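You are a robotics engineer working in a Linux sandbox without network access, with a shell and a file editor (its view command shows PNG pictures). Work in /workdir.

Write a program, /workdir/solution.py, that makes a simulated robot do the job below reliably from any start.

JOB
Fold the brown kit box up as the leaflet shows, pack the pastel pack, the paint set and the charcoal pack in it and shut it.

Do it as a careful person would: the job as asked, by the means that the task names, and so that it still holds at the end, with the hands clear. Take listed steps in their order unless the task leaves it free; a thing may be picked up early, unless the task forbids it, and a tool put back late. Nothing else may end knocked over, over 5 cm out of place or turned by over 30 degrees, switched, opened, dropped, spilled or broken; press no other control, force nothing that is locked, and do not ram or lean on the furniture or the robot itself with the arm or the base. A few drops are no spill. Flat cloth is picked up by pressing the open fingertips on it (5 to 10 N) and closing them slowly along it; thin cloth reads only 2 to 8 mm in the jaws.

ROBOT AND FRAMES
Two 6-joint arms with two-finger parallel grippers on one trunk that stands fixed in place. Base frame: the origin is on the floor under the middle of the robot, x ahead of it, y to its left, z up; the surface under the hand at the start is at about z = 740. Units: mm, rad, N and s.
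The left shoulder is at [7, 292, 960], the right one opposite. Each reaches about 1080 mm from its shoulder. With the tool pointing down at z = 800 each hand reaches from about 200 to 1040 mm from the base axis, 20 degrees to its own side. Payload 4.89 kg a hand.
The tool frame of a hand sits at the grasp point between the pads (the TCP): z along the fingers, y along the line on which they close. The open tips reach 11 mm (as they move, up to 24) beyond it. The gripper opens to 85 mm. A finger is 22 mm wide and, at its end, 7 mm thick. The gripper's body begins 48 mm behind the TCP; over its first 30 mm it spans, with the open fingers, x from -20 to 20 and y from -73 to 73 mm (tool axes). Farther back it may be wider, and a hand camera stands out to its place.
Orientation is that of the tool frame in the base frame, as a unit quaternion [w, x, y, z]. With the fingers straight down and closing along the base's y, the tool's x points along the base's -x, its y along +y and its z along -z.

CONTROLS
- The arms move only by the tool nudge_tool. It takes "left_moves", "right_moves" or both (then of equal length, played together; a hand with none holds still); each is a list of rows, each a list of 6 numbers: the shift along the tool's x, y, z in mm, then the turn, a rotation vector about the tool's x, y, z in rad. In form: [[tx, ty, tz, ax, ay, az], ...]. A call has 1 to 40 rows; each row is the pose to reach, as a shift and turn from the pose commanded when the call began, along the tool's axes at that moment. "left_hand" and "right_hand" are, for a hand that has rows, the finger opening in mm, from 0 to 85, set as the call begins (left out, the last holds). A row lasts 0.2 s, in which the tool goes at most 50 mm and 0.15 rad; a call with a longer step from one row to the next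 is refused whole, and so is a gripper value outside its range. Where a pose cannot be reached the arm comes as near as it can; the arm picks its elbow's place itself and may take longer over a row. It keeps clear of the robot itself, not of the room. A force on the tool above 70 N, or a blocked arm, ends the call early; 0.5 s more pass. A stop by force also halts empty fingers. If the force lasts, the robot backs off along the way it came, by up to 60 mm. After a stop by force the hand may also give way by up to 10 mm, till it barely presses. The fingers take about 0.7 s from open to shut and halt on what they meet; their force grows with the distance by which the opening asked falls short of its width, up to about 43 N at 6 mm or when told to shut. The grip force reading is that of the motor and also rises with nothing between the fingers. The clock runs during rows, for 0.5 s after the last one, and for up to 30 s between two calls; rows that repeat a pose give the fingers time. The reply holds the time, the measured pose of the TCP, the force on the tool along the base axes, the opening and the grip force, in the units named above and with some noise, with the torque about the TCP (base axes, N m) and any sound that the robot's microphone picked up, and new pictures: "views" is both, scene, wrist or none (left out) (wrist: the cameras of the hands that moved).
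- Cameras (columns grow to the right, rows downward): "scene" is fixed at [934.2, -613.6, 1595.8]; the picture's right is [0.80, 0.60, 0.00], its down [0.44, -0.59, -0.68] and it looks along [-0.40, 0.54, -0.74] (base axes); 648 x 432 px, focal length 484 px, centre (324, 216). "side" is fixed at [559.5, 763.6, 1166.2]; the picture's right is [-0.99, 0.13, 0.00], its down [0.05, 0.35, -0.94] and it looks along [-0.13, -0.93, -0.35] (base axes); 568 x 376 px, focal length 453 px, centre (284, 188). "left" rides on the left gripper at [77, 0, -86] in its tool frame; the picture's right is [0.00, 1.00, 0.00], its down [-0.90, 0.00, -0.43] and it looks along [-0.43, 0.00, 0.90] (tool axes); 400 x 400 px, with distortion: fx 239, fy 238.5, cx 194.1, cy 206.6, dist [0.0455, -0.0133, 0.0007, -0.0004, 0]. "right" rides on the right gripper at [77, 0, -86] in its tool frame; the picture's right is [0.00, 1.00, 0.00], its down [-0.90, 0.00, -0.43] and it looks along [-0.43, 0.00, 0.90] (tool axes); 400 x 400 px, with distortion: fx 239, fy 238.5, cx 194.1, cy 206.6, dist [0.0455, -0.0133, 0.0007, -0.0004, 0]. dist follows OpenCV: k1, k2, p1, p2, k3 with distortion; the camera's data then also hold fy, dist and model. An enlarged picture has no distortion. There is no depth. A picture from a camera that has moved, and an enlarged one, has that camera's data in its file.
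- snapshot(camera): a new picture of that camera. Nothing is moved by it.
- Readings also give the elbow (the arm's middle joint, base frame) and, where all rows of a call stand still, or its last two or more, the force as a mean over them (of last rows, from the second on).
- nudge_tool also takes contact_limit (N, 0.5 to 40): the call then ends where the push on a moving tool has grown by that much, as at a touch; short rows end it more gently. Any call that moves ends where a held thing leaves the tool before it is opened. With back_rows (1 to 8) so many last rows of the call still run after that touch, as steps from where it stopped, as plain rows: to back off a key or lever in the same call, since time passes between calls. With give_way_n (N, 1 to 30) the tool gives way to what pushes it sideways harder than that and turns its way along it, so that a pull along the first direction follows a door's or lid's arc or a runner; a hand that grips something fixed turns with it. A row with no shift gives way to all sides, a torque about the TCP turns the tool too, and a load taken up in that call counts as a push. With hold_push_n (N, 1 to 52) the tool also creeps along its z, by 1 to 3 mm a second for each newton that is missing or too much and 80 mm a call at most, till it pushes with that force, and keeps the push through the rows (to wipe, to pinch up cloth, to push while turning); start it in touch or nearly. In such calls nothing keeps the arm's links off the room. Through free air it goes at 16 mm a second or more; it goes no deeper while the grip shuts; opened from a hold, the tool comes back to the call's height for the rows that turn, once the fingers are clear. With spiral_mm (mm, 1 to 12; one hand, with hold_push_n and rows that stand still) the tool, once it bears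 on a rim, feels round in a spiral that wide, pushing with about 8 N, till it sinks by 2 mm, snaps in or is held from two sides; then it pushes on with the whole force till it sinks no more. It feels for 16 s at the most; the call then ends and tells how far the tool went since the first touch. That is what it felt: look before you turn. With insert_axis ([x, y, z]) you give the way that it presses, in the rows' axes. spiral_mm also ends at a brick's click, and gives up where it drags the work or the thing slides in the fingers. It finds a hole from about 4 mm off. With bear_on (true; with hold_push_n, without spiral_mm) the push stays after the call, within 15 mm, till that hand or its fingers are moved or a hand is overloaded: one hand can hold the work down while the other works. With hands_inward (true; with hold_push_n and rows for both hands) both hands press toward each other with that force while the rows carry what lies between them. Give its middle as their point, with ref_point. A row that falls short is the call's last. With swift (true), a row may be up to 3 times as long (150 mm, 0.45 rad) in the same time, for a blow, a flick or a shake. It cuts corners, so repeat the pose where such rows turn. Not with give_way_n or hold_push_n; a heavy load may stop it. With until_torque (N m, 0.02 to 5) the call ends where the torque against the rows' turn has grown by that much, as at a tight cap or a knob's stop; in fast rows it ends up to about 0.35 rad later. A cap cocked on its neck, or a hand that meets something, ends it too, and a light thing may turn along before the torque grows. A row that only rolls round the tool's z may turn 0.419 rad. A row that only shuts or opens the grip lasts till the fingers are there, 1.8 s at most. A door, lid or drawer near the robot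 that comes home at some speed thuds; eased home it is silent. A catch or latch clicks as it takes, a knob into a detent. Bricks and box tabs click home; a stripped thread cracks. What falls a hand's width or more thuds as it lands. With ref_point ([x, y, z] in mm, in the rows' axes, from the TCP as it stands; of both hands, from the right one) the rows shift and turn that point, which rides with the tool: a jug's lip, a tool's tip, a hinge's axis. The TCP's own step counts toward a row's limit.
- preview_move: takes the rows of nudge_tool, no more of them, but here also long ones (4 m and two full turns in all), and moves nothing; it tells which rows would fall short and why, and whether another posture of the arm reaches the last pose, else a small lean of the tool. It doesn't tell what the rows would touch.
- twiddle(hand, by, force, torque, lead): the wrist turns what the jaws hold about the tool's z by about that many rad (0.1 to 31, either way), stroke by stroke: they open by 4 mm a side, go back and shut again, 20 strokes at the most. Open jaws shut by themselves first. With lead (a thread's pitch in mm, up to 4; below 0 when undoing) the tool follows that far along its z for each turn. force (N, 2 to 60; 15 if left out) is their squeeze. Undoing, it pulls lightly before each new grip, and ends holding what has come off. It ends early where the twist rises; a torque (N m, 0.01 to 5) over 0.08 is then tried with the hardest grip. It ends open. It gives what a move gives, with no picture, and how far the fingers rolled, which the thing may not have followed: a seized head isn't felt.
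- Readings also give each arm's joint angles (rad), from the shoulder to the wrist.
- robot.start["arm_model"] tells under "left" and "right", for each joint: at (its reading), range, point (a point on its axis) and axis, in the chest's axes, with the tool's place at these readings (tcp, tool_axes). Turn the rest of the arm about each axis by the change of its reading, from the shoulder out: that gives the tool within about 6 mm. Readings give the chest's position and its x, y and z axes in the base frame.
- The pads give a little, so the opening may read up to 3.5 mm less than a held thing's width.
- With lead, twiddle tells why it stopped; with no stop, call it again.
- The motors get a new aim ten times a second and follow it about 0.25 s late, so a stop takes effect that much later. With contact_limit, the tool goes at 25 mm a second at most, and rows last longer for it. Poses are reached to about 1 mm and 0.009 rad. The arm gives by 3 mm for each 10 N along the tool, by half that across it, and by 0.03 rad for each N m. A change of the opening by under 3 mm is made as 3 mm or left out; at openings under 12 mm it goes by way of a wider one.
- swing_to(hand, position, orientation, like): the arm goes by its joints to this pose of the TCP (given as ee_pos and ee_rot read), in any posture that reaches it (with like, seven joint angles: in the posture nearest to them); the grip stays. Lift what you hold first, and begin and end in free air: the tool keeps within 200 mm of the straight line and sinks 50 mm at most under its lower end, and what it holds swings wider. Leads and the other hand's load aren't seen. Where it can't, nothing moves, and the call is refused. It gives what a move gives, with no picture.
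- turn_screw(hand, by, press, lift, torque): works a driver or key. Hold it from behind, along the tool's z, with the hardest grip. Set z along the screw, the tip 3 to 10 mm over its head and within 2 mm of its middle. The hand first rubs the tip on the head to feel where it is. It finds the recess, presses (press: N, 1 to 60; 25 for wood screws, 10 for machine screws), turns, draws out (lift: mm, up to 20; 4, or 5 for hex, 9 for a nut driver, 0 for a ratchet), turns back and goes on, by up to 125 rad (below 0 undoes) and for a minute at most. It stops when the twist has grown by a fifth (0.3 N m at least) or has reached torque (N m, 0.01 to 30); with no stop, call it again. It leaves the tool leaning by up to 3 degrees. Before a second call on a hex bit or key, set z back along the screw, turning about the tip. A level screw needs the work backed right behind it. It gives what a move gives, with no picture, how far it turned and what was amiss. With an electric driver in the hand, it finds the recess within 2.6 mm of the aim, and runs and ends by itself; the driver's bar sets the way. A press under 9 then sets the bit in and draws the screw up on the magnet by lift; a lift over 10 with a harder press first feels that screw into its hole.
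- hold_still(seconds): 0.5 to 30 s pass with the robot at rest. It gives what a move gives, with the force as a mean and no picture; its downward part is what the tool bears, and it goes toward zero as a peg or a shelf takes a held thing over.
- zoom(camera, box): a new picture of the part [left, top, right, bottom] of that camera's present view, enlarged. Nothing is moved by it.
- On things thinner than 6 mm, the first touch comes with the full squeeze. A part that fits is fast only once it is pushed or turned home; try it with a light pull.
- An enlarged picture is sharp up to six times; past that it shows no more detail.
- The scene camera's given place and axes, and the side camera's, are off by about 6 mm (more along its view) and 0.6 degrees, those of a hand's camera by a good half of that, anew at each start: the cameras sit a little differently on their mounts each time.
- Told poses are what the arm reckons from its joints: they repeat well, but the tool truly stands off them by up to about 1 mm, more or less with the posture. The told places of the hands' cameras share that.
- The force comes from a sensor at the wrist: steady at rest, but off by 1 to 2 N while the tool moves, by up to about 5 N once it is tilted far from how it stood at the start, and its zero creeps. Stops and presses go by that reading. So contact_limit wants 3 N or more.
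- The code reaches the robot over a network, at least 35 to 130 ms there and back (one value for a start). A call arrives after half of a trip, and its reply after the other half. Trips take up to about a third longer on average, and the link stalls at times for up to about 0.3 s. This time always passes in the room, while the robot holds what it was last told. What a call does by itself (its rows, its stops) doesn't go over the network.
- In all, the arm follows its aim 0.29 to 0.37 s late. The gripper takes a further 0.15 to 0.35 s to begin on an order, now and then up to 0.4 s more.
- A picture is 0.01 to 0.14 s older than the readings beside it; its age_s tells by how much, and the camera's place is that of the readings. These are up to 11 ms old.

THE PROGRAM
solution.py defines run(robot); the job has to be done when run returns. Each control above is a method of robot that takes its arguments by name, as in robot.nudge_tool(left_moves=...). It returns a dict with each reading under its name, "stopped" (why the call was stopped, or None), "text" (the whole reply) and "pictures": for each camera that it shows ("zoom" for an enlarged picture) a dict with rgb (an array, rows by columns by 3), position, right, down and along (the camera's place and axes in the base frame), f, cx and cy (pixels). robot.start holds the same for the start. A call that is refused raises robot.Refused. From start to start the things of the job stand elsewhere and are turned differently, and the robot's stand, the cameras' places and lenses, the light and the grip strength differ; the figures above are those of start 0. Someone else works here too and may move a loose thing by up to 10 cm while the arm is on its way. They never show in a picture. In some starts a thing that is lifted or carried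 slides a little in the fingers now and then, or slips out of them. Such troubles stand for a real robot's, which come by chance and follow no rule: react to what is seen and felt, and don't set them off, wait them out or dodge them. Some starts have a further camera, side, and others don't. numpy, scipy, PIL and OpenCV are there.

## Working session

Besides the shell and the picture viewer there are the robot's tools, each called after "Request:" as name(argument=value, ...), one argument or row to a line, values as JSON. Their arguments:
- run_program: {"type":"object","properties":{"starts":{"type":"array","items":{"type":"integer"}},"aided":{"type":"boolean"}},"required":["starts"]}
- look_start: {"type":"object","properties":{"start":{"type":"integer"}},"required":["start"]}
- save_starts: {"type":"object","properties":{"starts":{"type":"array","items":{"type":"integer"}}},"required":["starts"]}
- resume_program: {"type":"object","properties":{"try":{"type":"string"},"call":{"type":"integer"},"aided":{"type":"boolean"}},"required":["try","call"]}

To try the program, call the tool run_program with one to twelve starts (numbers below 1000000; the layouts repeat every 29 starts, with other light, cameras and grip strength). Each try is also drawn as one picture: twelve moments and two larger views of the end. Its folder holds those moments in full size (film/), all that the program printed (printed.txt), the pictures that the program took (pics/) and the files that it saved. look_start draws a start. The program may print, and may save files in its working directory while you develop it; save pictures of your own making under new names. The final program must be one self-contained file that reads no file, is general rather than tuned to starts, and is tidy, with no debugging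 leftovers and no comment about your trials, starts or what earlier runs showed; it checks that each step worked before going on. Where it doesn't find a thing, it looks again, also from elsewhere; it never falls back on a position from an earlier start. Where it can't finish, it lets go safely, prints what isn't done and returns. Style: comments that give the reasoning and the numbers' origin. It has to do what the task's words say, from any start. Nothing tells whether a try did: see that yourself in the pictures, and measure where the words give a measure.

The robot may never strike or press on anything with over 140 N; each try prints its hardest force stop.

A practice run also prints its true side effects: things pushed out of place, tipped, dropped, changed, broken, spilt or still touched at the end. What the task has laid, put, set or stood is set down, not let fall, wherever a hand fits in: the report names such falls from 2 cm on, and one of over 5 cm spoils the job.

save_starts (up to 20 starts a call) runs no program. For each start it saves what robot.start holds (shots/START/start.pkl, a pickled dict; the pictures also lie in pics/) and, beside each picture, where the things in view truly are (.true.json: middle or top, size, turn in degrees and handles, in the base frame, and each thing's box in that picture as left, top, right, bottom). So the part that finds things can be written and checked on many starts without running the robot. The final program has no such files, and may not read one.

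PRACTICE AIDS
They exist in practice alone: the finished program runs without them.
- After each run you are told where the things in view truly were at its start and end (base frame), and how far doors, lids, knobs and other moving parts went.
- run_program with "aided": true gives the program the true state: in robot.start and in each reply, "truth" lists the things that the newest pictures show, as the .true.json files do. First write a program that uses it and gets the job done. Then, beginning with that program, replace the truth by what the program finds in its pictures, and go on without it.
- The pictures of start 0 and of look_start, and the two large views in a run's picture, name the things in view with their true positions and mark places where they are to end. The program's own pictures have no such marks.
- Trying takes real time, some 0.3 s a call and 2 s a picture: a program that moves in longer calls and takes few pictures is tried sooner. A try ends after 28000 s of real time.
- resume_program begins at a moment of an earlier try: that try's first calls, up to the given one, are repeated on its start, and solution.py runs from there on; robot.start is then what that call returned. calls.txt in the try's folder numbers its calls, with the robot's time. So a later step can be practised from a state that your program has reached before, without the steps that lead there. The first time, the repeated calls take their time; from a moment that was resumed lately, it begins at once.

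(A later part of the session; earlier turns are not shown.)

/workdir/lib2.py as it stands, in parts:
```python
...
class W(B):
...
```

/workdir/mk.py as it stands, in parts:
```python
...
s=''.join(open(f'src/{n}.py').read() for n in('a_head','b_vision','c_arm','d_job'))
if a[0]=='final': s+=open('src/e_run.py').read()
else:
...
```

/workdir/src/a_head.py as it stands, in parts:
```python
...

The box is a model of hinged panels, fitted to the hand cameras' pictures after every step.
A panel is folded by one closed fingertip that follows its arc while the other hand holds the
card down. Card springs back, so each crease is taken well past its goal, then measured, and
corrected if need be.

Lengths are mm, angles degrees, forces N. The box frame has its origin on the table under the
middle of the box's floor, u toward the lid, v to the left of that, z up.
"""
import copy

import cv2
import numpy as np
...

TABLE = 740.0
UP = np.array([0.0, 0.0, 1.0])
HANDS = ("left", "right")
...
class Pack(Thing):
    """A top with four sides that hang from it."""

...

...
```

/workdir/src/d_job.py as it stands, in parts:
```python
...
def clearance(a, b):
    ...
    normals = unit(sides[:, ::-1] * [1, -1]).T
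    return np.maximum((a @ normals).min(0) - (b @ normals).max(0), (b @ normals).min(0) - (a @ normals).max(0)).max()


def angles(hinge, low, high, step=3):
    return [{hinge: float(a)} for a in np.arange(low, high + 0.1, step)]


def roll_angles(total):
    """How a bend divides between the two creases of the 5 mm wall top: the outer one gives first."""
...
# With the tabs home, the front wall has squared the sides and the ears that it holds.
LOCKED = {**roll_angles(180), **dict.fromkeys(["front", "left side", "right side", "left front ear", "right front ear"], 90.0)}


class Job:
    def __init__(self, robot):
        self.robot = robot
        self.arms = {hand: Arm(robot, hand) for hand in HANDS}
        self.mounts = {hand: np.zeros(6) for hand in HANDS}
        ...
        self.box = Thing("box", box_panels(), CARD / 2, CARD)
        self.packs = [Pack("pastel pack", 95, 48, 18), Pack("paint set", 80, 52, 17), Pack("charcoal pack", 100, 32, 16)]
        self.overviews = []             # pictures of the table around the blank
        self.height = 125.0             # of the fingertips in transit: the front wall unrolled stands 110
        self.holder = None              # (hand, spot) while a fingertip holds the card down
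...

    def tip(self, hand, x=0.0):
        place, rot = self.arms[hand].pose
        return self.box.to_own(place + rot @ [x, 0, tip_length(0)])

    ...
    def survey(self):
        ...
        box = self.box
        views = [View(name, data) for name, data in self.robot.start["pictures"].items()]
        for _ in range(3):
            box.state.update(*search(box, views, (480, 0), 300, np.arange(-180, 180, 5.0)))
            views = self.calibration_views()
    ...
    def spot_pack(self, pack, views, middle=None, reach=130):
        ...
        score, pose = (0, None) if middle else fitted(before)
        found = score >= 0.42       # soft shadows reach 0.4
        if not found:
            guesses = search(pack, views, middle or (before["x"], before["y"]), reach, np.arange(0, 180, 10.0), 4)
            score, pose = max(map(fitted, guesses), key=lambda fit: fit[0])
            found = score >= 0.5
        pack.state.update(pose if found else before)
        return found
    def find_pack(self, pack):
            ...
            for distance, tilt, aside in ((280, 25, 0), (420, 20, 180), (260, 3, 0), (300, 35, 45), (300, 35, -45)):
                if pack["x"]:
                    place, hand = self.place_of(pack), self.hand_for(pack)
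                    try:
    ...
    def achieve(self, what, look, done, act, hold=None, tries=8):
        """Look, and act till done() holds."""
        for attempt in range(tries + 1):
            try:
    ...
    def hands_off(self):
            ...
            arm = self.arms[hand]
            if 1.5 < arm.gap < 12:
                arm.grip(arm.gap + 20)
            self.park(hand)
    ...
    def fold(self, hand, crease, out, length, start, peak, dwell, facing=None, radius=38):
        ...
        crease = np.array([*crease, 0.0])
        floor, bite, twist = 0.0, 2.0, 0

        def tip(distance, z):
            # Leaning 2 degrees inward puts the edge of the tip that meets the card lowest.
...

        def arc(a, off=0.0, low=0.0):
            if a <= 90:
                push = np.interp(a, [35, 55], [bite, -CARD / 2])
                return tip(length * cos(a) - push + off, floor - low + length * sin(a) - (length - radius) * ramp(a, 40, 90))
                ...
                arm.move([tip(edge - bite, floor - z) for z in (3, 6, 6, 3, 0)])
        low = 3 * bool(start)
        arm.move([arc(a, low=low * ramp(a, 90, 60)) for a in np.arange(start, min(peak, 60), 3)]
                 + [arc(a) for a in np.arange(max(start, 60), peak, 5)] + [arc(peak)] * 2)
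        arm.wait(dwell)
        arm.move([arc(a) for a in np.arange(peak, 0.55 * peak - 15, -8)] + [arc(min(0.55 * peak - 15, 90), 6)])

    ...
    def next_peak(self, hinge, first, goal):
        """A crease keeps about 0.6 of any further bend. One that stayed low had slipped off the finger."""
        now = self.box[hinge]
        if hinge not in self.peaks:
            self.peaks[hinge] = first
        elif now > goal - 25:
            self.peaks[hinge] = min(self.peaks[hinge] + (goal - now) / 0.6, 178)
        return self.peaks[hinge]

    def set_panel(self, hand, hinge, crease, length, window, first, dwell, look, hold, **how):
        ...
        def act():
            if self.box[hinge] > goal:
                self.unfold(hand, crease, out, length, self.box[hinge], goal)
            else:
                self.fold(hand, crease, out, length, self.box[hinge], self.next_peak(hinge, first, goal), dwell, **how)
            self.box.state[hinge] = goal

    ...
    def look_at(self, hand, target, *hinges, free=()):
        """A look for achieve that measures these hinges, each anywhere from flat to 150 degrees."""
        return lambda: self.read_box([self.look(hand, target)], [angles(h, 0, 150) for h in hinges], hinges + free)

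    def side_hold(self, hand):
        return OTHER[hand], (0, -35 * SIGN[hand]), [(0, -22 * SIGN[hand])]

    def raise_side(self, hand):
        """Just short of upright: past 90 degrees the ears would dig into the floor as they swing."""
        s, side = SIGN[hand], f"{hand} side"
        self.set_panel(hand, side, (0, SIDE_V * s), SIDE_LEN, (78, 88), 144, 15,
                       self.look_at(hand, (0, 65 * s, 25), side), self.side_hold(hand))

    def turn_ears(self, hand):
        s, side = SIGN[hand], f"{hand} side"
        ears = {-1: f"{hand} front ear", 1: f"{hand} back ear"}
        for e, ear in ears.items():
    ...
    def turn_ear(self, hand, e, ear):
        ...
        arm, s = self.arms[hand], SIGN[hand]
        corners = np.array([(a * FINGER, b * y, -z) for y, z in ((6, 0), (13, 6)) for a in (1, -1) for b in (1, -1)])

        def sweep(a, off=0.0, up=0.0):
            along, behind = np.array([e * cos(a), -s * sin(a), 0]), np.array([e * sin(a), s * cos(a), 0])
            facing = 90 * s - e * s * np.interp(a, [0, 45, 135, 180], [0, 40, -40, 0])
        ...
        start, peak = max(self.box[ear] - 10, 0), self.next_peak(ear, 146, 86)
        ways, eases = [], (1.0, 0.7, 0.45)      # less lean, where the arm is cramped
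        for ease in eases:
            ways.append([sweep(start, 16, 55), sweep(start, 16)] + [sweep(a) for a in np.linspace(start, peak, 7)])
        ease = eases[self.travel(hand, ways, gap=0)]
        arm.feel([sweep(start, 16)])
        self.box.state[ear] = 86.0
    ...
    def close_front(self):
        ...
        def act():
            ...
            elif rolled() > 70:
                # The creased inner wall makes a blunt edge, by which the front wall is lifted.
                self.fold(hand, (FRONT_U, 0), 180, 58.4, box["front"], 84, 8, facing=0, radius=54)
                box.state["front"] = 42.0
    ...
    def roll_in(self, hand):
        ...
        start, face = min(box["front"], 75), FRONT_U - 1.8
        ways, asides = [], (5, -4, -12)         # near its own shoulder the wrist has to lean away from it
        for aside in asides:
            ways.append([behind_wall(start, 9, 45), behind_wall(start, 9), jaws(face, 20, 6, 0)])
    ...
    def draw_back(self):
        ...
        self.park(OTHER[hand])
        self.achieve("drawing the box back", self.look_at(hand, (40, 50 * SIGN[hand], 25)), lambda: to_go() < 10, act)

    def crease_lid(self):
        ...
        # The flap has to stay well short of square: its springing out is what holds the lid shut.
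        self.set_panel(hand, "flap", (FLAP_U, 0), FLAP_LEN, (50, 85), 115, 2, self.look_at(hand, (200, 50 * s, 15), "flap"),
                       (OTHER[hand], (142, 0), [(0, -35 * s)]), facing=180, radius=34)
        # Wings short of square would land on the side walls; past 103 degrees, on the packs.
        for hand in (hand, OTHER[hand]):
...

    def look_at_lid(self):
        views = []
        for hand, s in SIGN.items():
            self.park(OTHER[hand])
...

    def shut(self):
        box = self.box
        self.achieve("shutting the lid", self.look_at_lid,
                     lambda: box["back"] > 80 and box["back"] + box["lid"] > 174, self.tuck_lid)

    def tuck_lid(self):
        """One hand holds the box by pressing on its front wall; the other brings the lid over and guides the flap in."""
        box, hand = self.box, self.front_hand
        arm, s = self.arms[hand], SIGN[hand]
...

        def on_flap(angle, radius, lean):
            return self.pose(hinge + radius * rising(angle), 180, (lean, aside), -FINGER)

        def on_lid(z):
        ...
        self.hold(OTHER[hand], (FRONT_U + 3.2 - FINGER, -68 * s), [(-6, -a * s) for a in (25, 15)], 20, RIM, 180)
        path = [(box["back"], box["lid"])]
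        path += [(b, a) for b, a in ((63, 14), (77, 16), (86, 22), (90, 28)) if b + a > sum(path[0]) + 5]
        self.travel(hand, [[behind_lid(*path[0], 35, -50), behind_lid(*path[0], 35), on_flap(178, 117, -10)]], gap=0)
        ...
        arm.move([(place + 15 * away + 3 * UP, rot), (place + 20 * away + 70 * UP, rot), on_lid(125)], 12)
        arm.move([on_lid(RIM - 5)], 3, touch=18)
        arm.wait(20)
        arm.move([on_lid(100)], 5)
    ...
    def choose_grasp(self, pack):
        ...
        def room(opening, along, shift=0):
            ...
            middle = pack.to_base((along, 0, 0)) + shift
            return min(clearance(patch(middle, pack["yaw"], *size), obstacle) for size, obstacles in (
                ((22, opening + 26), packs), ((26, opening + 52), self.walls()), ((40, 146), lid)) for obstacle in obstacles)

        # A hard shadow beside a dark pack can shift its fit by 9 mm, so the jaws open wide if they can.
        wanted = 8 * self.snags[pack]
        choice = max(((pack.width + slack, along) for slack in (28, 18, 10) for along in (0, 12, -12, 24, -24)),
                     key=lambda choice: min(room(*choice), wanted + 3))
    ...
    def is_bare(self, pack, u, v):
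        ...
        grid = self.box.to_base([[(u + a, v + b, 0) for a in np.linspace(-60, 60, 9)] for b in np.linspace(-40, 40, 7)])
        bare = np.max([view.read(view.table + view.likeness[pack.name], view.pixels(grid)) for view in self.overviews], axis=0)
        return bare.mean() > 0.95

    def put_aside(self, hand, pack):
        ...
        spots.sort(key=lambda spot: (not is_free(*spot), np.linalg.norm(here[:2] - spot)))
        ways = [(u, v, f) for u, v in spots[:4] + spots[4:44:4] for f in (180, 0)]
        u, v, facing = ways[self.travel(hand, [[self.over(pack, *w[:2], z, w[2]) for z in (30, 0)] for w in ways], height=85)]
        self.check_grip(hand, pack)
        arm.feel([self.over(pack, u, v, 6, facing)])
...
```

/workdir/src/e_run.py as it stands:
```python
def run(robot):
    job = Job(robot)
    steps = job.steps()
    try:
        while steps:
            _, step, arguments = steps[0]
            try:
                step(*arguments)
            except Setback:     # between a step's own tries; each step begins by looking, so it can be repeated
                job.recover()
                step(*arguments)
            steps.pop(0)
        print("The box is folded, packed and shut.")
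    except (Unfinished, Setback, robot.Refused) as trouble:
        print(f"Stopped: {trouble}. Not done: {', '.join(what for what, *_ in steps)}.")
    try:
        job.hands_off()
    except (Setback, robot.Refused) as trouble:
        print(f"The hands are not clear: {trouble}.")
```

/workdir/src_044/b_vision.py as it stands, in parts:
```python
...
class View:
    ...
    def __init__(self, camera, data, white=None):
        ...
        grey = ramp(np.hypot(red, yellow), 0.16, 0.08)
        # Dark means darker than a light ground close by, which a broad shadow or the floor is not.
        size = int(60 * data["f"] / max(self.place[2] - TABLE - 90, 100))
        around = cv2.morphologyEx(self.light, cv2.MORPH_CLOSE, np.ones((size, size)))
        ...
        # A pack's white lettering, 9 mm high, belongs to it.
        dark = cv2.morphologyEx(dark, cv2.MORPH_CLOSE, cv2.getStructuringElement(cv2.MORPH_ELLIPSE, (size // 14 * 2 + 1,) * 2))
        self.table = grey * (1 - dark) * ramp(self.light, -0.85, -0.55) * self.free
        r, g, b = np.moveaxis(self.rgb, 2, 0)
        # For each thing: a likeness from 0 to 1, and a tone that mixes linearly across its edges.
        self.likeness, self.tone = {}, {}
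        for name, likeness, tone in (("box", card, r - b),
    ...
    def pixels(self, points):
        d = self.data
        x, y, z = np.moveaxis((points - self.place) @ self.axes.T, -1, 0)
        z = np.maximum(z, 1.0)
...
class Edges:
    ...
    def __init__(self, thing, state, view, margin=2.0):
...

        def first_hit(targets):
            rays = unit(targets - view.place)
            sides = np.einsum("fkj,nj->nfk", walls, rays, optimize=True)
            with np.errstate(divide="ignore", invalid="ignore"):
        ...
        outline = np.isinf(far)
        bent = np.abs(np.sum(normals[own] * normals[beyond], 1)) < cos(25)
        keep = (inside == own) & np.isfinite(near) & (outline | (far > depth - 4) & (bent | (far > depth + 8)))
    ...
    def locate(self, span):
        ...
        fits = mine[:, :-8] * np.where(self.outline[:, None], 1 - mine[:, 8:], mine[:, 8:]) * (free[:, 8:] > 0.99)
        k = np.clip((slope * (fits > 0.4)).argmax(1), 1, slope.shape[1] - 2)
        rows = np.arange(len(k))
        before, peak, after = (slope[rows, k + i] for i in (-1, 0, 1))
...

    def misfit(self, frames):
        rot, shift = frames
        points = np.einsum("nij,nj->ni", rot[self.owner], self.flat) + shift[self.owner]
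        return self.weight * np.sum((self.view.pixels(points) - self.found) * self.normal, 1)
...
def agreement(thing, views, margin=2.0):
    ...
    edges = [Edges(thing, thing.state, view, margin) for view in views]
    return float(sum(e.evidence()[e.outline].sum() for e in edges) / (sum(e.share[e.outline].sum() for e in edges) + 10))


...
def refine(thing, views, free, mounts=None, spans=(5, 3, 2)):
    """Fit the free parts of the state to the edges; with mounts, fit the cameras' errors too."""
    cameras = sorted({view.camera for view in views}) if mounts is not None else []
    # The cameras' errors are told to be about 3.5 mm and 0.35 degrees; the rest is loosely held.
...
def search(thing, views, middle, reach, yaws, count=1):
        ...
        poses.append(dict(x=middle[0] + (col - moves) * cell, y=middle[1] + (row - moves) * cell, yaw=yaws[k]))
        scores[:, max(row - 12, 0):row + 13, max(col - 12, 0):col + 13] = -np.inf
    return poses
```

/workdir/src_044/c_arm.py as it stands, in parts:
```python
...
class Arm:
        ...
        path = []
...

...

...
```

```bash
cd /workdir && cp -r src src_047 && sed -n 60,140p mock.py
```

```text
        (k,rows),=kw.items(); h=k.split('_')[0]; _,_,w=s.run_rows(h,rows,s.g[h])
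        bad={a:round(w[a]) for a in('elbow','roll','body','arm','ik') if w[a]<0}
        if bad: s.fails.append((h[0],s.who()[0],bad))
        return {'text':'would fall short' if bad else 'ok','every row is in reach':not bad}
    def nudge_tool(s,**kw):
        h='left' if 'left_moves' in kw else 'right'; rows=kw[h+'_moves']; who=s.who(); s.fails=[]
        assert 1<=len(rows)<=40
        a=np.vstack([np.zeros(6),rows]); assert np.linalg.norm(np.diff(a[:,:3],axis=0),axis=1).max()<=50
        if h+'_hand' in kw:
            g=kw[h+'_hand']; assert 0<=g<=85; s.g[h]=6 if who[0]=='pinch_front' and g==2 else 1.5 if who[0]=='raise_lid' and g==0 else g+1.5 if who[0]=='pick_up' else g
        s.q[h],s.P[h],w=s.run_rows(h,rows,s.g[h]); s.F[h]=np.array([0,0,kw.get('hold_push_n',0)])
        for a,b in w.items():
            key=(who[0],a); s.worst[key]=min(s.worst.get(key,1e9),b)
        z=s.P[h][0][2]+s.P[h][1][2,2]*tip_length(s.g[h])-TABLE
        if 'contact_limit' in kw and z<-3 and who[0]=='fold':
            s.P[h]=(s.P[h][0]-z*UP,s.P[h][1]); return s.reply('as much as was asked')
        return s.reply()
    def hold_still(s,**kw): return s.reply()
GUARD=0
import os
LIM={'elbow':0,'roll':0,'body':0,'arm':0,'grip':-10,'leaf':12,'ik':0}
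if os.environ.get('W'): LIM.update(elbow=12,body=20,arm=15,leaf=25,roll=0)
SHIFT=eval(os.environ.get('SHIFT','(0,0,0)'))
import builtins
print=lambda *a,**k: builtins.print(*a,**k) if k else None
class Dry(Job):
    def picture(self,hand): return None
    def read_box(self,*a,**k): pass
    def spot_pack(self,*a,**k): return True
    def check_grip(self,*a): pass
    def recover(self): raise Unfinished(str(self.robot.fails))
    def survey(self):
        T=self.robot.T; t=T['brown kit box']; self.box.state.update(x=t['centre'][0]+SHIFT[0],y=t['centre'][1]+SHIFT[1],yaw=t['yaw']+90+SHIFT[2])
        for p in self.packs: t=T[p.name]; p.state.update(x=t['centre'][0],y=t['centre'][1],yaw=t['yaw'])
        self.calibration_views()
    def make_room(self,outlines):
        try: Job.make_room(self,outlines)
        except Setback as e:
            if 'aside' not in str(e): raise
            self.robot.notes.append('aside')
            if self.last_hold: self.hold(*self.last_hold)
    last_hold=None
    def achieve(self,what,look,done,act,hold=None,**k): self.last_hold=hold; Job.achieve(self,what,look,done,act,hold,**k)
    def is_bare(self,*a): return True
    def shift(self,*a): self.robot.notes.append('SHIFT'); Job.shift(self,*a)
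    def pack_all(self):
        if os.environ.get('RAKE'):
            for h in HANDS:
                p=self.packs[0]; st=dict(p.state); p.state.update(x=self.box['x'],y=self.box['y']); self.fallen[p]=h; self.lay_flat(p); p.state.update(st)
        Job.pack_all(self)
def one(n,verbose=False):
    r=Mock(n); r.notes=[]; j=Dry(r); out=[]
    for what,step,args in j.steps():
        try: step(*args)
        except (Unfinished,Setback) as e:
            out.append(f'FAIL[{r.fails[0] if r.fails else e}]'); j.holder=None; j.carrying=None; j.hands_off()
            if 'front' in what: j.box.state.update(front=90.,top=88.,inner=92.)
            if 'raising the lid' in what: j.box.state.update(back=39.,lid=11.); j.height=245.
    lim=LIM
    out+=[f'{w}.{a}={v:.0f}' for (w,a),v in r.worst.items() if v<lim[a]]
    t=r.T['brown kit box']; return f"{n} {t['centre'][:2]} {t['yaw']+90:.0f} {r.notes} "+' '.join(out)
if __name__=='__main__':
    import multiprocessing as mp
    with mp.Pool(2) as p:
        for l in p.imap(one,[int(a) for a in sys.argv[1:]] or range(29)): print(l[:700],flush=True)
```

```bash
cd /workdir && sed -i 's/np.round(v,3)+0.0/np.round(np.array(v,float),3)+0.0/' same.py && export OMP_NUM_THREADS=1; time python3 same.py src_047 0 2 25 14
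```

```text
0 190 b2b8b4e3fd629c7006de9189d4d3c100
2 175 07e5fffe61f20c111d13b304c9981ab2
25 178 86833dd66f67bc9091b9272c1836ce7e
14 178 efc7ecd94a1c55ae8bbaf1800beca46a
real	0m11.608s
user	0m11.501s
sys	0m0.059s
```

```bash
cd /workdir && cat > ed.py <<'E'
def edit(path, pairs):
    s=open(path).read()
    for a,b in pairs:
        assert s.count(a)==1,(path,s.count(a),a)
        s=s.replace(a,b)
    open(path,'w').write(s)
E
cat > e1.py <<'E'
from ed import edit
edit('src/a_head.py',[
('''The box is a model of hinged panels, fitted to the hand cameras' pictures after every step.
A panel is folded by one closed fingertip that follows its arc while the other hand holds the
card down. Card springs back, so each crease is taken well past its goal, then measured, and
corrected if need be.
''','''The box is a model of hinged panels, fitted to the hand cameras' pictures after every step.
A panel is folded by one closed fingertip that follows its arc while the other hand holds the
card down. Card springs back, so each crease is taken well past its goal, then measured, and
corrected if need be. The panels go home in the leaflet's order: sides, ears, front wall, inner
wall, back wall, wings and flap, lid. Inner wall, wings and flap are creased ahead of their
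turn, while the table still backs them.
'''),
('import copy\n','import copy\nfrom functools import partial\n'),
('TABLE = 740.0\n','TABLE = 740.0       # as told; a finger that has to be exact about it feels for it\n'),
('''    """A top with four sides that hang from it."""''','''    """A block, modelled as a top with four sides that hang from it."""'''),
])
edit('src/b_vision.py',[
('''        # Dark means darker than a light ground close by, which a broad shadow or the floor is not.
''','''        # Dark means darker than a light ground within 30 mm, which a broad shadow or the floor is not.
'''),
('''        dark = cv2.morphologyEx(dark, cv2.MORPH_CLOSE, cv2.getStructuringElement(cv2.MORPH_ELLIPSE, (size // 14 * 2 + 1,) * 2))
''','''        letter = cv2.getStructuringElement(cv2.MORPH_ELLIPSE, (size // 14 * 2 + 1,) * 2)
        dark = cv2.morphologyEx(dark, cv2.MORPH_CLOSE, letter)
'''),
('''        # For each thing: a likeness from 0 to 1, and a tone that mixes linearly across its edges.
''','''        # For each thing (brown, blue, red, black): a likeness from 0 to 1, and a tone that mixes
        # linearly across its edges.
'''),
('''        d = self.data
        x, y, z = np.moveaxis((points''','''        """Where points of the base frame appear, by OpenCV's lens model."""
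        d = self.data
        x, y, z = np.moveaxis((points'''),
('''        def first_hit(targets):
''','''        def first_hit(targets):
            """The nearest panel on the ray to each target, and its distance."""
'''),
('''        bent = np.abs(np.sum(normals[own]''','''        # An edge shows if its own panel is not hidden, and beyond it lies the table, a panel that
        # faces another way or one well behind.
        bent = np.abs(np.sum(normals[own]'''),
('''        k = np.clip((slope * (fits > 0.4)).argmax(1), 1, slope.shape[1] - 2)
''','''        # The steepest step with the right colours on both sides, placed by a parabola through its peak.
        k = np.clip((slope * (fits > 0.4)).argmax(1), 1, slope.shape[1] - 2)
'''),
('''    def misfit(self, frames):
''','''    def misfit(self, frames):
        """How many pixels each point lies off the edge found for it, were the panels at these frames."""
'''),
('''    return float(sum(e.evidence()[e.outline].sum() for e in edges) / (sum(e.share[e.outline].sum() for e in edges) + 10))
''','''    votes = sum(e.share[e.outline].sum() for e in edges) + 10       # the 10 keeps a few points from proving a fit
    return float(sum(e.evidence()[e.outline].sum() for e in edges) / votes)
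'''),
('''    """Fit the free parts of the state to the edges; with mounts, fit the cameras' errors too."""
''','''    """Fit the free parts of the state to the edges, sought within each span of pixels in turn.

    With mounts, the cameras' errors are fitted too.
    """
'''),
('''        scores[:, max(row - 12, 0):row + 13, max(col - 12, 0):col + 13] = -np.inf
''','''        scores[:, max(row - 12, 0):row + 13, max(col - 12, 0):col + 13] = -np.inf       # the next is elsewhere
'''),
])
edit('src/c_arm.py',[
('''        """Go through the poses, by at most step mm and spin rad a row. True if it ended at a touch."""
''','''        """Go through the poses, by at most step mm and spin rad a row. True if it ended at a touch.

        A call that ends because a held thing slipped is left to the caller's check of its grip.
        """
'''),
('''    def grip(self, gap):
        self.move([self.aim] * 3, gap=gap)
''','''    def grip(self, gap):
        self.move([self.aim] * 3, gap=gap)      # the fingers may take 0.7 s to begin
'''),
('''        for index in [0, *range(len(ways))]:
''','''        for index in [0, *range(len(ways))]:    # the best way gets a second chance with the wrist unwound
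'''),
])
edit('src/d_job.py',[
('''    return np.maximum((a @ normals).min(0) - (b @ normals).max(0), (b @ normals).min(0) - (a @ normals).max(0)).max()
''','''    a, b = a @ normals, b @ normals
    return np.maximum(a.min(0) - b.max(0), b.min(0) - a.max(0)).max()
'''),
('''def angles(hinge, low, high, step=3):
    return [{hinge: float(a)} for a in np.arange(low, high + 0.1, step)]


''',''),
('''LOCKED = {**roll_angles(180), **dict.fromkeys(["front", "left side", "right side", "left front ear", "right front ear"], 90.0)}
''','''LOCKED = {**roll_angles(180),
          **dict.fromkeys(["front", "left side", "right side", "left front ear", "right front ear"], 90.0)}
'''),
('''class Job:
''','''class Job:
    """What is known of the table, and the steps of the job."""

'''),
('''        self.packs = [Pack("pastel pack", 95, 48, 18), Pack("paint set", 80, 52, 17), Pack("charcoal pack", 100, 32, 16)]
''','''        self.packs = [Pack("pastel pack", 95, 48, 18), Pack("paint set", 80, 52, 17),
                      Pack("charcoal pack", 100, 32, 16)]
'''),
('''    def tip(self, hand, x=0.0):
''','''    def tip(self, hand, x=0.0):
        """Where the closed fingertips are in the box frame."""
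'''),
('''        views = [View(name, data) for name, data in self.robot.start["pictures"].items()]
        for _ in range(3):
''','''        views = [View(name, data) for name, data in self.robot.start["pictures"].items()]
        for _ in range(3):      # from the first pictures; failing those, from a sweep of the table
'''),
('''                if pack["x"]:
''','''                if pack["x"]:       # zero till it is first seen
'''),
('''        """Look, and act till done() holds."""
''','''        """Look, and act till done() holds; hold gives the arguments for holding the card down meanwhile."""
'''),
('''            if 1.5 < arm.gap < 12:
''','''            if 1.5 < arm.gap < 12:      # it is pinching card
'''),
('''        floor, bite, twist = 0.0, 2.0, 0

''','''        # The table's felt height, how far the finger presses past the edge, and the hand's twist:
        # each is settled further down, and the poses from then on take it up.
        floor, bite, twist = 0.0, 2.0, 0

'''),
('''        def arc(a, off=0.0, low=0.0):
''','''        def arc(a, off=0.0, low=0.0):
            """The pose with the panel at angle a; past upright the tip presses on it from above."""
'''),
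('''        low = 3 * bool(start)
''','''        low = 3 * bool(start)       # a raised edge is met 3 mm up the finger
'''),
('''        arm.wait(dwell)
''','''        arm.wait(dwell)             # a crease that is held relaxes, and springs back less
'''),
('''        return lambda: self.read_box([self.look(hand, target)], [angles(h, 0, 150) for h in hinges], hinges + free)

    def side_hold(self, hand):
''','''        scans = [[{hinge: a} for a in np.arange(0, 151, 3.0)] for hinge in hinges]
        return lambda: self.read_box([self.look(hand, target)], scans, hinges + free)

    def side_hold(self, hand):
        """While a hand works on its side, the other holds the far half of the floor."""
'''),
('''        """Just short of upright: past 90 degrees the ears would dig into the floor as they swing."""
''','''        """Just short of upright: past 90 degrees the ears would dig into the floor as they swing.

        Here and below, the first peak is the goal divided by the share of a bend that a crease keeps.
        """
'''),
('''    def turn_ears(self, hand):
''','''    def turn_ears(self, hand):
        """From 76 degrees on, the front and back wall push an ear the rest of the way."""
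'''),
('''        corners = np.array([(a * FINGER, b * y, -z) for y, z in ((6, 0), (13, 6)) for a in (1, -1) for b in (1, -1)])

        def sweep(a, off=0.0, up=0.0):
''','''        # The closed fingers' outline: 12 mm across at the very tip, 26 mm at 6 mm above it.
        corners = np.array([(a * FINGER, b * y, -z) for y, z in ((6, 0), (13, 6)) for a in (1, -1) for b in (1, -1)])

        def behind_ear(ease, a, off=0.0, up=0.0):
'''),
('''        ways, eases = [], (1.0, 0.7, 0.45)      # less lean, where the arm is cramped
        for ease in eases:
            ways.append([sweep(start, 16, 55), sweep(start, 16)] + [sweep(a) for a in np.linspace(start, peak, 7)])
        ease = eases[self.travel(hand, ways, gap=0)]
''','''        sweeps = [partial(behind_ear, ease) for ease in (1.0, 0.7, 0.45)]       # less lean, where the arm is cramped
        ways = [[sweep(start, 16, 55), sweep(start, 16), *map(sweep, np.linspace(start, peak, 7))] for sweep in sweeps]
        sweep = sweeps[self.travel(hand, ways, gap=0)]
'''),
('''                # The creased inner wall makes a blunt edge, by which the front wall is lifted.
''','''                # The creased inner wall makes a blunt edge 58.4 mm out, by which the front wall is lifted.
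'''),
('''        ways, asides = [], (5, -4, -12)         # near its own shoulder the wrist has to lean away from it
''','''        ways, asides = [], (5, -4, -12)     # the lean that jaws takes up: a wrist near its shoulder leans away
'''),
('''        self.achieve("drawing the box back", self.look_at(hand, (40, 50 * SIGN[hand], 25)), lambda: to_go() < 10, act)
''','''        self.achieve("drawing the box back", self.look_at(hand, (40, 50 * SIGN[hand], 25)), lambda: to_go() < 10, act)
'''),
('''        self.set_panel(hand, "flap", (FLAP_U, 0), FLAP_LEN, (50, 85), 115, 2, self.look_at(hand, (200, 50 * s, 15), "flap"),
''','''        self.set_panel(hand, "flap", (FLAP_U, 0), FLAP_LEN, (50, 85), 115, 2,
                       self.look_at(hand, (200, 50 * s, 15), "flap"),
'''),
('''    def look_at_lid(self):
''','''    def look_at_lid(self):
        """Back wall and lid are hard to tell apart from one side, so both hands look."""
'''),
('''    def shut(self):
        box = self.box
''','''    def shut(self):
        """A lid whose flap is not tucked in springs up, so one that lies level untouched is shut."""
        box = self.box
'''),
('''        """One hand holds the box by pressing on its front wall; the other brings the lid over and guides the flap in."""
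''','''        """One hand presses on the front wall to hold the box; the other brings the lid over and guides the flap in."""
'''),
('''        def on_flap(angle, radius, lean):
''','''        def on_flap(angle, radius, lean):
            """In polar measure about the lid's hinge."""
'''),
('''        path = [(box["back"], box["lid"])]
''','''        # Pushed from behind, the back wall rises first, and the lid follows once that meets the ears.
        path = [(box["back"], box["lid"])]
'''),
('''        arm.move([on_lid(RIM - 5)], 3, touch=18)
''','''        # Press the lid home, and give its creases time to relax there.
        arm.move([on_lid(RIM - 5)], 3, touch=18)
'''),
('''            return min(clearance(patch(middle, pack["yaw"], *size), obstacle) for size, obstacles in (
                ((22, opening + 26), packs), ((26, opening + 52), self.walls()), ((40, 146), lid)) for obstacle in obstacles)
''','''            levels = ((22, opening + 26), packs), ((26, opening + 52), self.walls()), ((40, 146), lid)
            return min(clearance(patch(middle, pack["yaw"], *size), obstacle)
                       for size, obstacles in levels for obstacle in obstacles)
'''),
('''        # A hard shadow beside a dark pack can shift its fit by 9 mm, so the jaws open wide if they can.
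        wanted = 8 * self.snags[pack]
''','''        # A dark pack's own shadow can pass for part of it, so the jaws open wide if they can.
        wanted = 8 * self.snags[pack]       # each snag asks for more room
'''),
('''        bare = np.max([view.read(view.table + view.likeness[pack.name], view.pixels(grid)) for view in self.overviews], axis=0)
        return bare.mean() > 0.95
''','''        bare = [view.read(view.table + view.likeness[pack.name], view.pixels(grid)) for view in self.overviews]
        return np.max(bare, axis=0).mean() > 0.95
'''),
('''        ways = [(u, v, f) for u, v in spots[:4] + spots[4:44:4] for f in (180, 0)]
        u, v, facing = ways[self.travel(hand, [[self.over(pack, *w[:2], z, w[2]) for z in (30, 0)] for w in ways], height=85)]
''','''        choices = [(u, v, facing) for u, v in spots[:4] + spots[4:44:4] for facing in (180, 0)]
        ways = [[self.over(pack, u, v, z, facing) for z in (30, 0)] for u, v, facing in choices]
        u, v, facing = choices[self.travel(hand, ways, height=85)]
'''),
('''            found = score >= 0.5
''','''            found = score >= 0.5        # the best of many guesses needs stronger proof
'''),
('''        found = score >= 0.42       # soft shadows reach 0.4
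''','''        found = score >= 0.42       # half of a clean fit; a shadow's edges are too soft for that
'''),
('''        """A crease keeps about 0.6 of any further bend. One that stayed low had slipped off the finger."""
''','''        """A crease keeps about 0.6 of any further bend. A panel far short of its goal just slipped off the finger."""
'''),
])
open('src/e_run.py','w').write('''

def run(robot):
    job = Job(robot)
    steps = job.steps()
    try:
        while steps:
            _, step, arguments = steps[0]
            try:
                step(*arguments)
            except (Setback, robot.Refused):    # each step begins by looking, so it can be repeated
                job.recover()
                step(*arguments)
            steps.pop(0)
        print("The box is folded, packed and shut.")
    except Exception as trouble:                # whatever it was, the hands still have to let go
        print(f"Stopped: {trouble!r}. Not done: {', '.join(what for what, *_ in steps)}.")
    for _ in range(2):
        try:
            return job.hands_off()
        except (Setback, robot.Refused) as trouble:
            print(f"The hands are not clear yet: {trouble}.")
''')
E
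python3 e1.py && export OMP_NUM_THREADS=1 && python3 same.py src 0 2 25 14; python3 mk.py final; awk 'length>120{print FILENAME":"FNR": "length}' src/[a-e]*.py; tail -c 1500 src/d_job.py | tail -5 | cat -A | tail -3; tail -30 solution.py
```

```text
0 190 b2b8b4e3fd629c7006de9189d4d3c100
2 175 07e5fffe61f20c111d13b304c9981ab2
25 178 86833dd66f67bc9091b9272c1836ce7e
14 178 efc7ecd94a1c55ae8bbaf1800beca46a
src/d_job.py:312: 125
                   ("shutting the lid", self.shut, ())])$
$
$
                + [("locking the front wall", self.close_front, ()),
                   ("making room for the lid", self.draw_back, ()),
                   ("folding the flap and the wings", self.crease_lid, ()),
                   ("raising the lid", self.raise_lid, ()),
                   ("packing", self.pack_all, ()),
                   ("shutting the lid", self.shut, ())])




def run(robot):
    job = Job(robot)
    steps = job.steps()
    try:
        while steps:
            _, step, arguments = steps[0]
            try:
                step(*arguments)
            except (Setback, robot.Refused):    # each step begins by looking, so it can be repeated
                job.recover()
                step(*arguments)
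            steps.pop(0)
        print("The box is folded, packed and shut.")
    except Exception as trouble:                # whatever it was, the hands still have to let go
        print(f"Stopped: {trouble!r}. Not done: {', '.join(what for what, *_ in steps)}.")
    for _ in range(2):
        try:
            return job.hands_off()
        except (Setback, robot.Refused) as trouble:
            print(f"The hands are not clear yet: {trouble}.")
```

```bash
cd /workdir && python3 - <<'E'
from ed import edit
edit('src/d_job.py',[('''            if self.box[hinge] > goal:
                self.unfold(hand, crease, out, length, self.box[hinge], goal)
            else:
                self.fold(hand, crease, out, length, self.box[hinge], self.next_peak(hinge, first, goal), dwell, **how)
''','''            now = self.box[hinge]
            if now > goal:
                self.unfold(hand, crease, out, length, now, goal)
            else:
                self.fold(hand, crease, out, length, now, self.next_peak(hinge, first, goal), dwell, **how)
''')])
s=open('src/e_run.py').read().lstrip('\n'); open('src/e_run.py','w').write(s)
E
sed -n 312p src/d_job.py; awk 'length>120{print FILENAME":"FNR": "$0}' src/[a-e]*.py
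```

```text
                return tip(length * cos(a) - push + off, floor - low + length * sin(a) - (length - radius) * ramp(a, 40, 90))
src/d_job.py:312:                 return tip(length * cos(a) - push + off, floor - low + length * sin(a) - (length - radius) * ramp(a, 40, 90))
```

```bash
cd /workdir && python3 - <<'E'
from ed import edit
edit('src/d_job.py',[('''                return tip(length * cos(a) - push + off, floor - low + length * sin(a) - (length - radius) * ramp(a, 40, 90))
''','''                slide = (length - radius) * ramp(a, 40, 90)
                return tip(length * cos(a) - push + off, floor - low + length * sin(a) - slide)
''')])
E
export OMP_NUM_THREADS=1 && python3 same.py src 0 2 25 14; python3 mk.py final; awk 'length>120{print FILENAME":"FNR": "length}' solution.py; python3 - <<'E'
import ast,re
s=open('/workdir/solution.py').read(); t=ast.parse(s)
names=[n.name for n in ast.walk(t) if isinstance(n,(ast.FunctionDef,ast.ClassDef))]+[x.id for n in t.body if isinstance(n,ast.Assign) for tt in n.targets for x in ast.walk(tt) if isinstance(x,ast.Name)]
print([n for n in set(names) if len(re.findall(r'\b'+n+r'\b',s))<2])
E
```

```text
0 190 b2b8b4e3fd629c7006de9189d4d3c100
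2 175 07e5fffe61f20c111d13b304c9981ab2
25 178 86833dd66f67bc9091b9272c1836ce7e
14 178 efc7ecd94a1c55ae8bbaf1800beca46a
['__getitem__', 'run']
```

Request:
run_program(
  starts=[60,62,63,74,77,79,80,82,85,58],
  aided=false,
)

```text
start 60: the program ran to its end; ended at 1051 s after 530 calls; force stops 0; side effects: none; picture: runs/048_start60/film.png
truly, at the start (base frame, mm): brown kit box middle [425.0, -108.0, 741.0], turned -73.0 degrees; pastel pack middle [359.0, 138.0, 749.0], turned -92.0 degrees; brown kit box inside top [426.0, -108.0, 742.0], turned -73.0 degrees; paint set middle [342.0, -332.0, 748.0], turned 124.0 degrees; charcoal pack middle [499.0, -355.0, 748.0], turned -172.0 degrees; brown kit box left lid wing middle [568.0, 44.0, 741.0], turned to 0.0 degrees (shut 90.0, open 0.0); brown kit box lid flap middle [675.0, -30.0, 741.0], turned to -0.0 degrees (shut 90.0, open 0.0); brown kit box lid middle [595.0, -55.0, 741.0], turned to -0.0 degrees (shut 90.0, open 0.0); brown kit box left back ear middle [478.0, 26.0, 741.0], turned to 0.0 degrees (shut 90.0, open 0.0); brown kit box back wall middle [512.0, -81.0, 741.0], turned to -0.0 degrees (shut 90.0, open 0.0); brown kit box right lid wing middle [629.0, -152.0, 741.0], turned to 0.0 degrees (shut 90.0, open 0.0); leaflet middle [860.0, -158.0, 873.0], turned -108.0 degrees; brown kit box right back ear middle [545.0, -188.0, 741.0], turned to 0.0 degrees (shut 90.0, open 0.0); brown kit box left side middle [391.0, 0.0, 741.0], turned to -0.0 degrees (shut 90.0, open 0.0); brown kit box right side middle [458.0, -216.0, 741.0], turned to -0.0 degrees (shut 90.0, open 0.0); brown kit box left front ear middle [304.0, -28.0, 741.0], turned to -0.0 degrees (shut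 90.0, open 0.0)
truly, at the end (base frame, mm): brown kit box middle [397.0, -121.0, 741.0], turned -73.0 degrees; pastel pack middle [386.0, -77.0, 751.0], turned 17.0 degrees; brown kit box inside top [398.0, -121.0, 742.0], turned -73.0 degrees; paint set middle [412.0, -162.0, 750.0], turned 17.0 degrees; charcoal pack middle [399.0, -118.0, 750.0], turned -163.0 degrees; brown kit box right side middle [422.0, -204.0, 768.0], turned to 89.3 degrees (shut 90.0, open 0.0); brown kit box right lid wing middle [423.0, -197.0, 774.0], turned to 96.5 degrees (shut 90.0, open 0.0); brown kit box left lid wing middle [376.0, -44.0, 774.0], turned to 96.3 degrees (shut 90.0, open 0.0); brown kit box left side middle [372.0, -39.0, 768.0], turned to 89.3 degrees (shut 90.0, open 0.0); brown kit box left back ear middle [440.0, -48.0, 768.0], turned to 89.5 degrees (shut 90.0, open 0.0); brown kit box right front ear middle [354.0, -194.0, 768.0], turned to 89.6 degrees (shut 90.0, open 0.0); brown kit box right back ear middle [474.0, -159.0, 768.0], turned to 89.5 degrees (shut 90.0, open 0.0); brown kit box wall top middle [337.0, -139.0, 794.0], turned to 86.2 degrees (shut 90.0, open 0.0); brown kit box lid middle [402.0, -120.0, 794.0], turned to 92.4 degrees (shut 90.0, open 0.0); brown kit box back wall middle [460.0, -102.0, 768.0], turned to 87.8 degrees (shut 90.0, open 0.0); brown kit box left front ear middle [321.0, -85.0, 768.0], turned to 89.6 degrees (shut 90.0, open 0.0)
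truly, parts that move: brown kit box left lid wing turns from 90 (shut) to 0 (open) degrees: 0 at the start, 0 to 164.1 on the way, 96.3 at the end; brown kit box lid flap turns from 90 (shut) to 0 (open) degrees: -0 at the start, -0 to 113.4 on the way, 86.1 at the end; brown kit box lid turns from 90 (shut) to 0 (open) degrees: -0 at the start, -0 to 92.5 on the way, 92.4 at the end; brown kit box left back ear turns from 90 (shut) to 0 (open) degrees: 0 at the start, -9.5 to 146.8 on the way, 89.5 at the end; brown kit box back wall turns from 90 (shut) to 0 (open) degrees: -0 at the start, -0.1 to 90.5 on the way, 87.8 at the end; brown kit box right lid wing turns from 90 (shut) to 0 (open) degrees: 0 at the start, 0 to 164.2 on the way, 96.5 at the end; brown kit box right back ear turns from 90 (shut) to 0 (open) degrees: 0 at the start, -12.1 to 145.4 on the way, 89.5 at the end; brown kit box left side turns from 90 (shut) to 0 (open) degrees: -0 at the start, -0 to 142.4 on the way, 89.3 at the end
The box is folded, packed and shut.

start 62: the program ran to its end; ended at 1696 s after 738 calls; force stops 0; side effects: none; picture: runs/048_start62/film.png
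truly, at the start (base frame, mm): brown kit box middle [440.0, -7.0, 741.0], turned -74.0 degrees; pastel pack middle [399.0, 232.0, 749.0], turned -130.0 degrees; brown kit box inside top [441.0, -7.0, 742.0], turned -74.0 degrees; paint set middle [346.0, -289.0, 748.0], turned 87.0 degrees; charcoal pack middle [477.0, -244.0, 748.0], turned 141.0 degrees; brown kit box left lid wing middle [586.0, 143.0, 741.0], turned to 0.0 degrees (shut 90.0, open 0.0); brown kit box lid flap middle [692.0, 67.0, 741.0], turned to -0.0 degrees (shut 90.0, open 0.0); brown kit box lid middle [612.0, 43.0, 741.0], turned to -0.0 degrees (shut 90.0, open 0.0); brown kit box left back ear middle [495.0, 126.0, 741.0], turned to 0.0 degrees (shut 90.0, open 0.0); brown kit box right back ear middle [559.0, -89.0, 741.0], turned to 0.0 degrees (shut 90.0, open 0.0); brown kit box right side middle [472.0, -115.0, 741.0], turned to -0.0 degrees (shut 90.0, open 0.0); leaflet middle [860.0, -44.0, 873.0], turned -82.0 degrees; brown kit box back wall middle [528.0, 19.0, 741.0], turned to -0.0 degrees (shut 90.0, open 0.0); brown kit box right lid wing middle [644.0, -54.0, 741.0], turned to 0.0 degrees (shut 90.0, open 0.0); brown kit box right front ear middle [384.0, -141.0, 741.0], turned to -0.0 degrees (shut 90.0, open 0.0); brown kit box left side middle [408.0, 101.0, 741.0], turned to -0.0 degrees (shut 90.0, open 0.0)
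truly, at the end (base frame, mm): brown kit box middle [411.0, -19.0, 741.0], turned -74.0 degrees; pastel pack middle [400.0, 24.0, 751.0], turned 16.0 degrees; brown kit box inside top [412.0, -19.0, 742.0], turned -74.0 degrees; paint set middle [426.0, -60.0, 750.0], turned 16.0 degrees; charcoal pack middle [413.0, -16.0, 750.0], turned 16.0 degrees; brown kit box left lid wing middle [498.0, 89.0, 843.0], turned to 96.7 degrees (shut 90.0, open 0.0); brown kit box lid flap middle [549.0, 21.0, 905.0], turned to 57.8 degrees (shut 90.0, open 0.0); brown kit box right side middle [434.0, -102.0, 768.0], turned to 89.2 degrees (shut 90.0, open 0.0); brown kit box right lid wing middle [542.0, -65.0, 843.0], turned to 97.1 degrees (shut 90.0, open 0.0); brown kit box left side middle [387.0, 64.0, 768.0], turned to 89.2 degrees (shut 90.0, open 0.0); brown kit box left back ear middle [456.0, 55.0, 768.0], turned to 86.4 degrees (shut 90.0, open 0.0); brown kit box right front ear middle [366.0, -91.0, 768.0], turned to 89.6 degrees (shut 90.0, open 0.0); brown kit box lid middle [536.0, 17.0, 831.0], turned to 24.0 degrees (shut 90.0, open 0.0); brown kit box right back ear middle [488.0, -57.0, 768.0], turned to 86.3 degrees (shut 90.0, open 0.0); brown kit box wall top middle [350.0, -36.0, 794.0], turned to 85.2 degrees (shut 90.0, open 0.0); brown kit box left front ear middle [335.0, 19.0, 768.0], turned to 89.6 degrees (shut 90.0, open 0.0)
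truly, parts that move: brown kit box left lid wing turns from 90 (shut) to 0 (open) degrees: 0 at the start, 0 to 163.6 on the way, 96.7 at the end; brown kit box lid flap turns from 90 (shut) to 0 (open) degrees: -0 at the start, -0 to 147.1 on the way, 57.8 at the end; brown kit box lid turns from 90 (shut) to 0 (open) degrees: -0 at the start, -0 to 38.4 on the way, 24 at the end; brown kit box left back ear turns from 90 (shut) to 0 (open) degrees: 0 at the start, -10.6 to 147 on the way, 86.4 at the end; brown kit box right back ear turns from 90 (shut) to 0 (open) degrees: 0 at the start, -11.9 to 144.2 on the way, 86.3 at the end; brown kit box right side turns from 90 (shut) to 0 (open) degrees: -0 at the start, -0 to 143.6 on the way, 89.2 at the end; brown kit box back wall turns from 90 (shut) to 0 (open) degrees: -0 at the start, -0.2 to 90.5 on the way, 40.9 at the end; brown kit box right lid wing turns from 90 (shut) to 0 (open) degrees: 0 at the start, 0 to 164.3 on the way, 97.1 at the end
Stopped: Unfinished('shutting the lid'). Not done: shutting the lid.

start 63: the program ran to its end; ended at 1021 s after 528 calls; force stops 0; side effects: none; picture: runs/048_start63/film.png
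truly, at the start (base frame, mm): brown kit box middle [457.0, -26.0, 741.0], turned -90.0 degrees; pastel pack middle [366.0, 190.0, 749.0], turned -136.0 degrees; brown kit box inside top [458.0, -26.0, 742.0], turned -90.0 degrees; paint set middle [394.0, -314.0, 748.0], turned -43.0 degrees; charcoal pack middle [509.0, -335.0, 748.0], turned 11.0 degrees; brown kit box left back ear middle [548.0, 86.0, 741.0], turned to 0.0 degrees (shut 90.0, open 0.0); brown kit box left lid wing middle [639.0, 77.0, 741.0], turned to 0.0 degrees (shut 90.0, open 0.0); brown kit box left side middle [457.0, 87.0, 741.0], turned to -0.0 degrees (shut 90.0, open 0.0); brown kit box lid middle [636.0, -26.0, 741.0], turned to -0.0 degrees (shut 90.0, open 0.0); brown kit box back wall middle [548.0, -26.0, 741.0], turned to -0.0 degrees (shut 90.0, open 0.0); brown kit box lid flap middle [719.0, -26.0, 741.0], turned to -0.0 degrees (shut 90.0, open 0.0); brown kit box left front ear middle [366.0, 87.0, 741.0], turned to -0.0 degrees (shut 90.0, open 0.0); leaflet middle [854.0, -24.0, 873.0], turned -95.0 degrees; brown kit box right lid wing middle [639.0, -128.0, 741.0], turned to 0.0 degrees (shut 90.0, open 0.0); brown kit box front wall middle [366.0, -26.0, 741.0], turned to -0.0 degrees (shut 90.0, open 0.0); brown kit box right back ear middle [547.0, -138.0, 741.0], turned to 0.0 degrees (shut 90.0, open 0.0)
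truly, at the end (base frame, mm): brown kit box middle [424.0, -30.0, 741.0], turned -94.0 degrees; pastel pack middle [428.0, 14.0, 751.0], turned 175.0 degrees; brown kit box inside top [426.0, -30.0, 742.0], turned -94.0 degrees; paint set middle [423.0, -74.0, 750.0], turned 175.0 degrees; charcoal pack middle [426.0, -30.0, 750.0], turned -4.0 degrees; brown kit box right lid wing middle [420.0, -111.0, 775.0], turned to 95.3 degrees (shut 90.0, open 0.0); brown kit box right side middle [418.0, -116.0, 768.0], turned to 89.2 degrees (shut 90.0, open 0.0); brown kit box left lid wing middle [433.0, 50.0, 775.0], turned to 95.8 degrees (shut 90.0, open 0.0); brown kit box left side middle [431.0, 56.0, 768.0], turned to 89.2 degrees (shut 90.0, open 0.0); brown kit box right back ear middle [482.0, -93.0, 768.0], turned to 89.5 degrees (shut 90.0, open 0.0); brown kit box left front ear middle [367.0, 32.0, 768.0], turned to 89.6 degrees (shut 90.0, open 0.0); brown kit box right front ear middle [358.0, -82.0, 768.0], turned to 89.6 degrees (shut 90.0, open 0.0); brown kit box left back ear middle [491.0, 23.0, 768.0], turned to 89.5 degrees (shut 90.0, open 0.0); brown kit box lid middle [430.0, -30.0, 795.0], turned to 91.6 degrees (shut 90.0, open 0.0); brown kit box wall top middle [362.0, -25.0, 794.0], turned to 85.1 degrees (shut 90.0, open 0.0); brown kit box back wall middle [490.0, -35.0, 768.0], turned to 87.7 degrees (shut 90.0, open 0.0)
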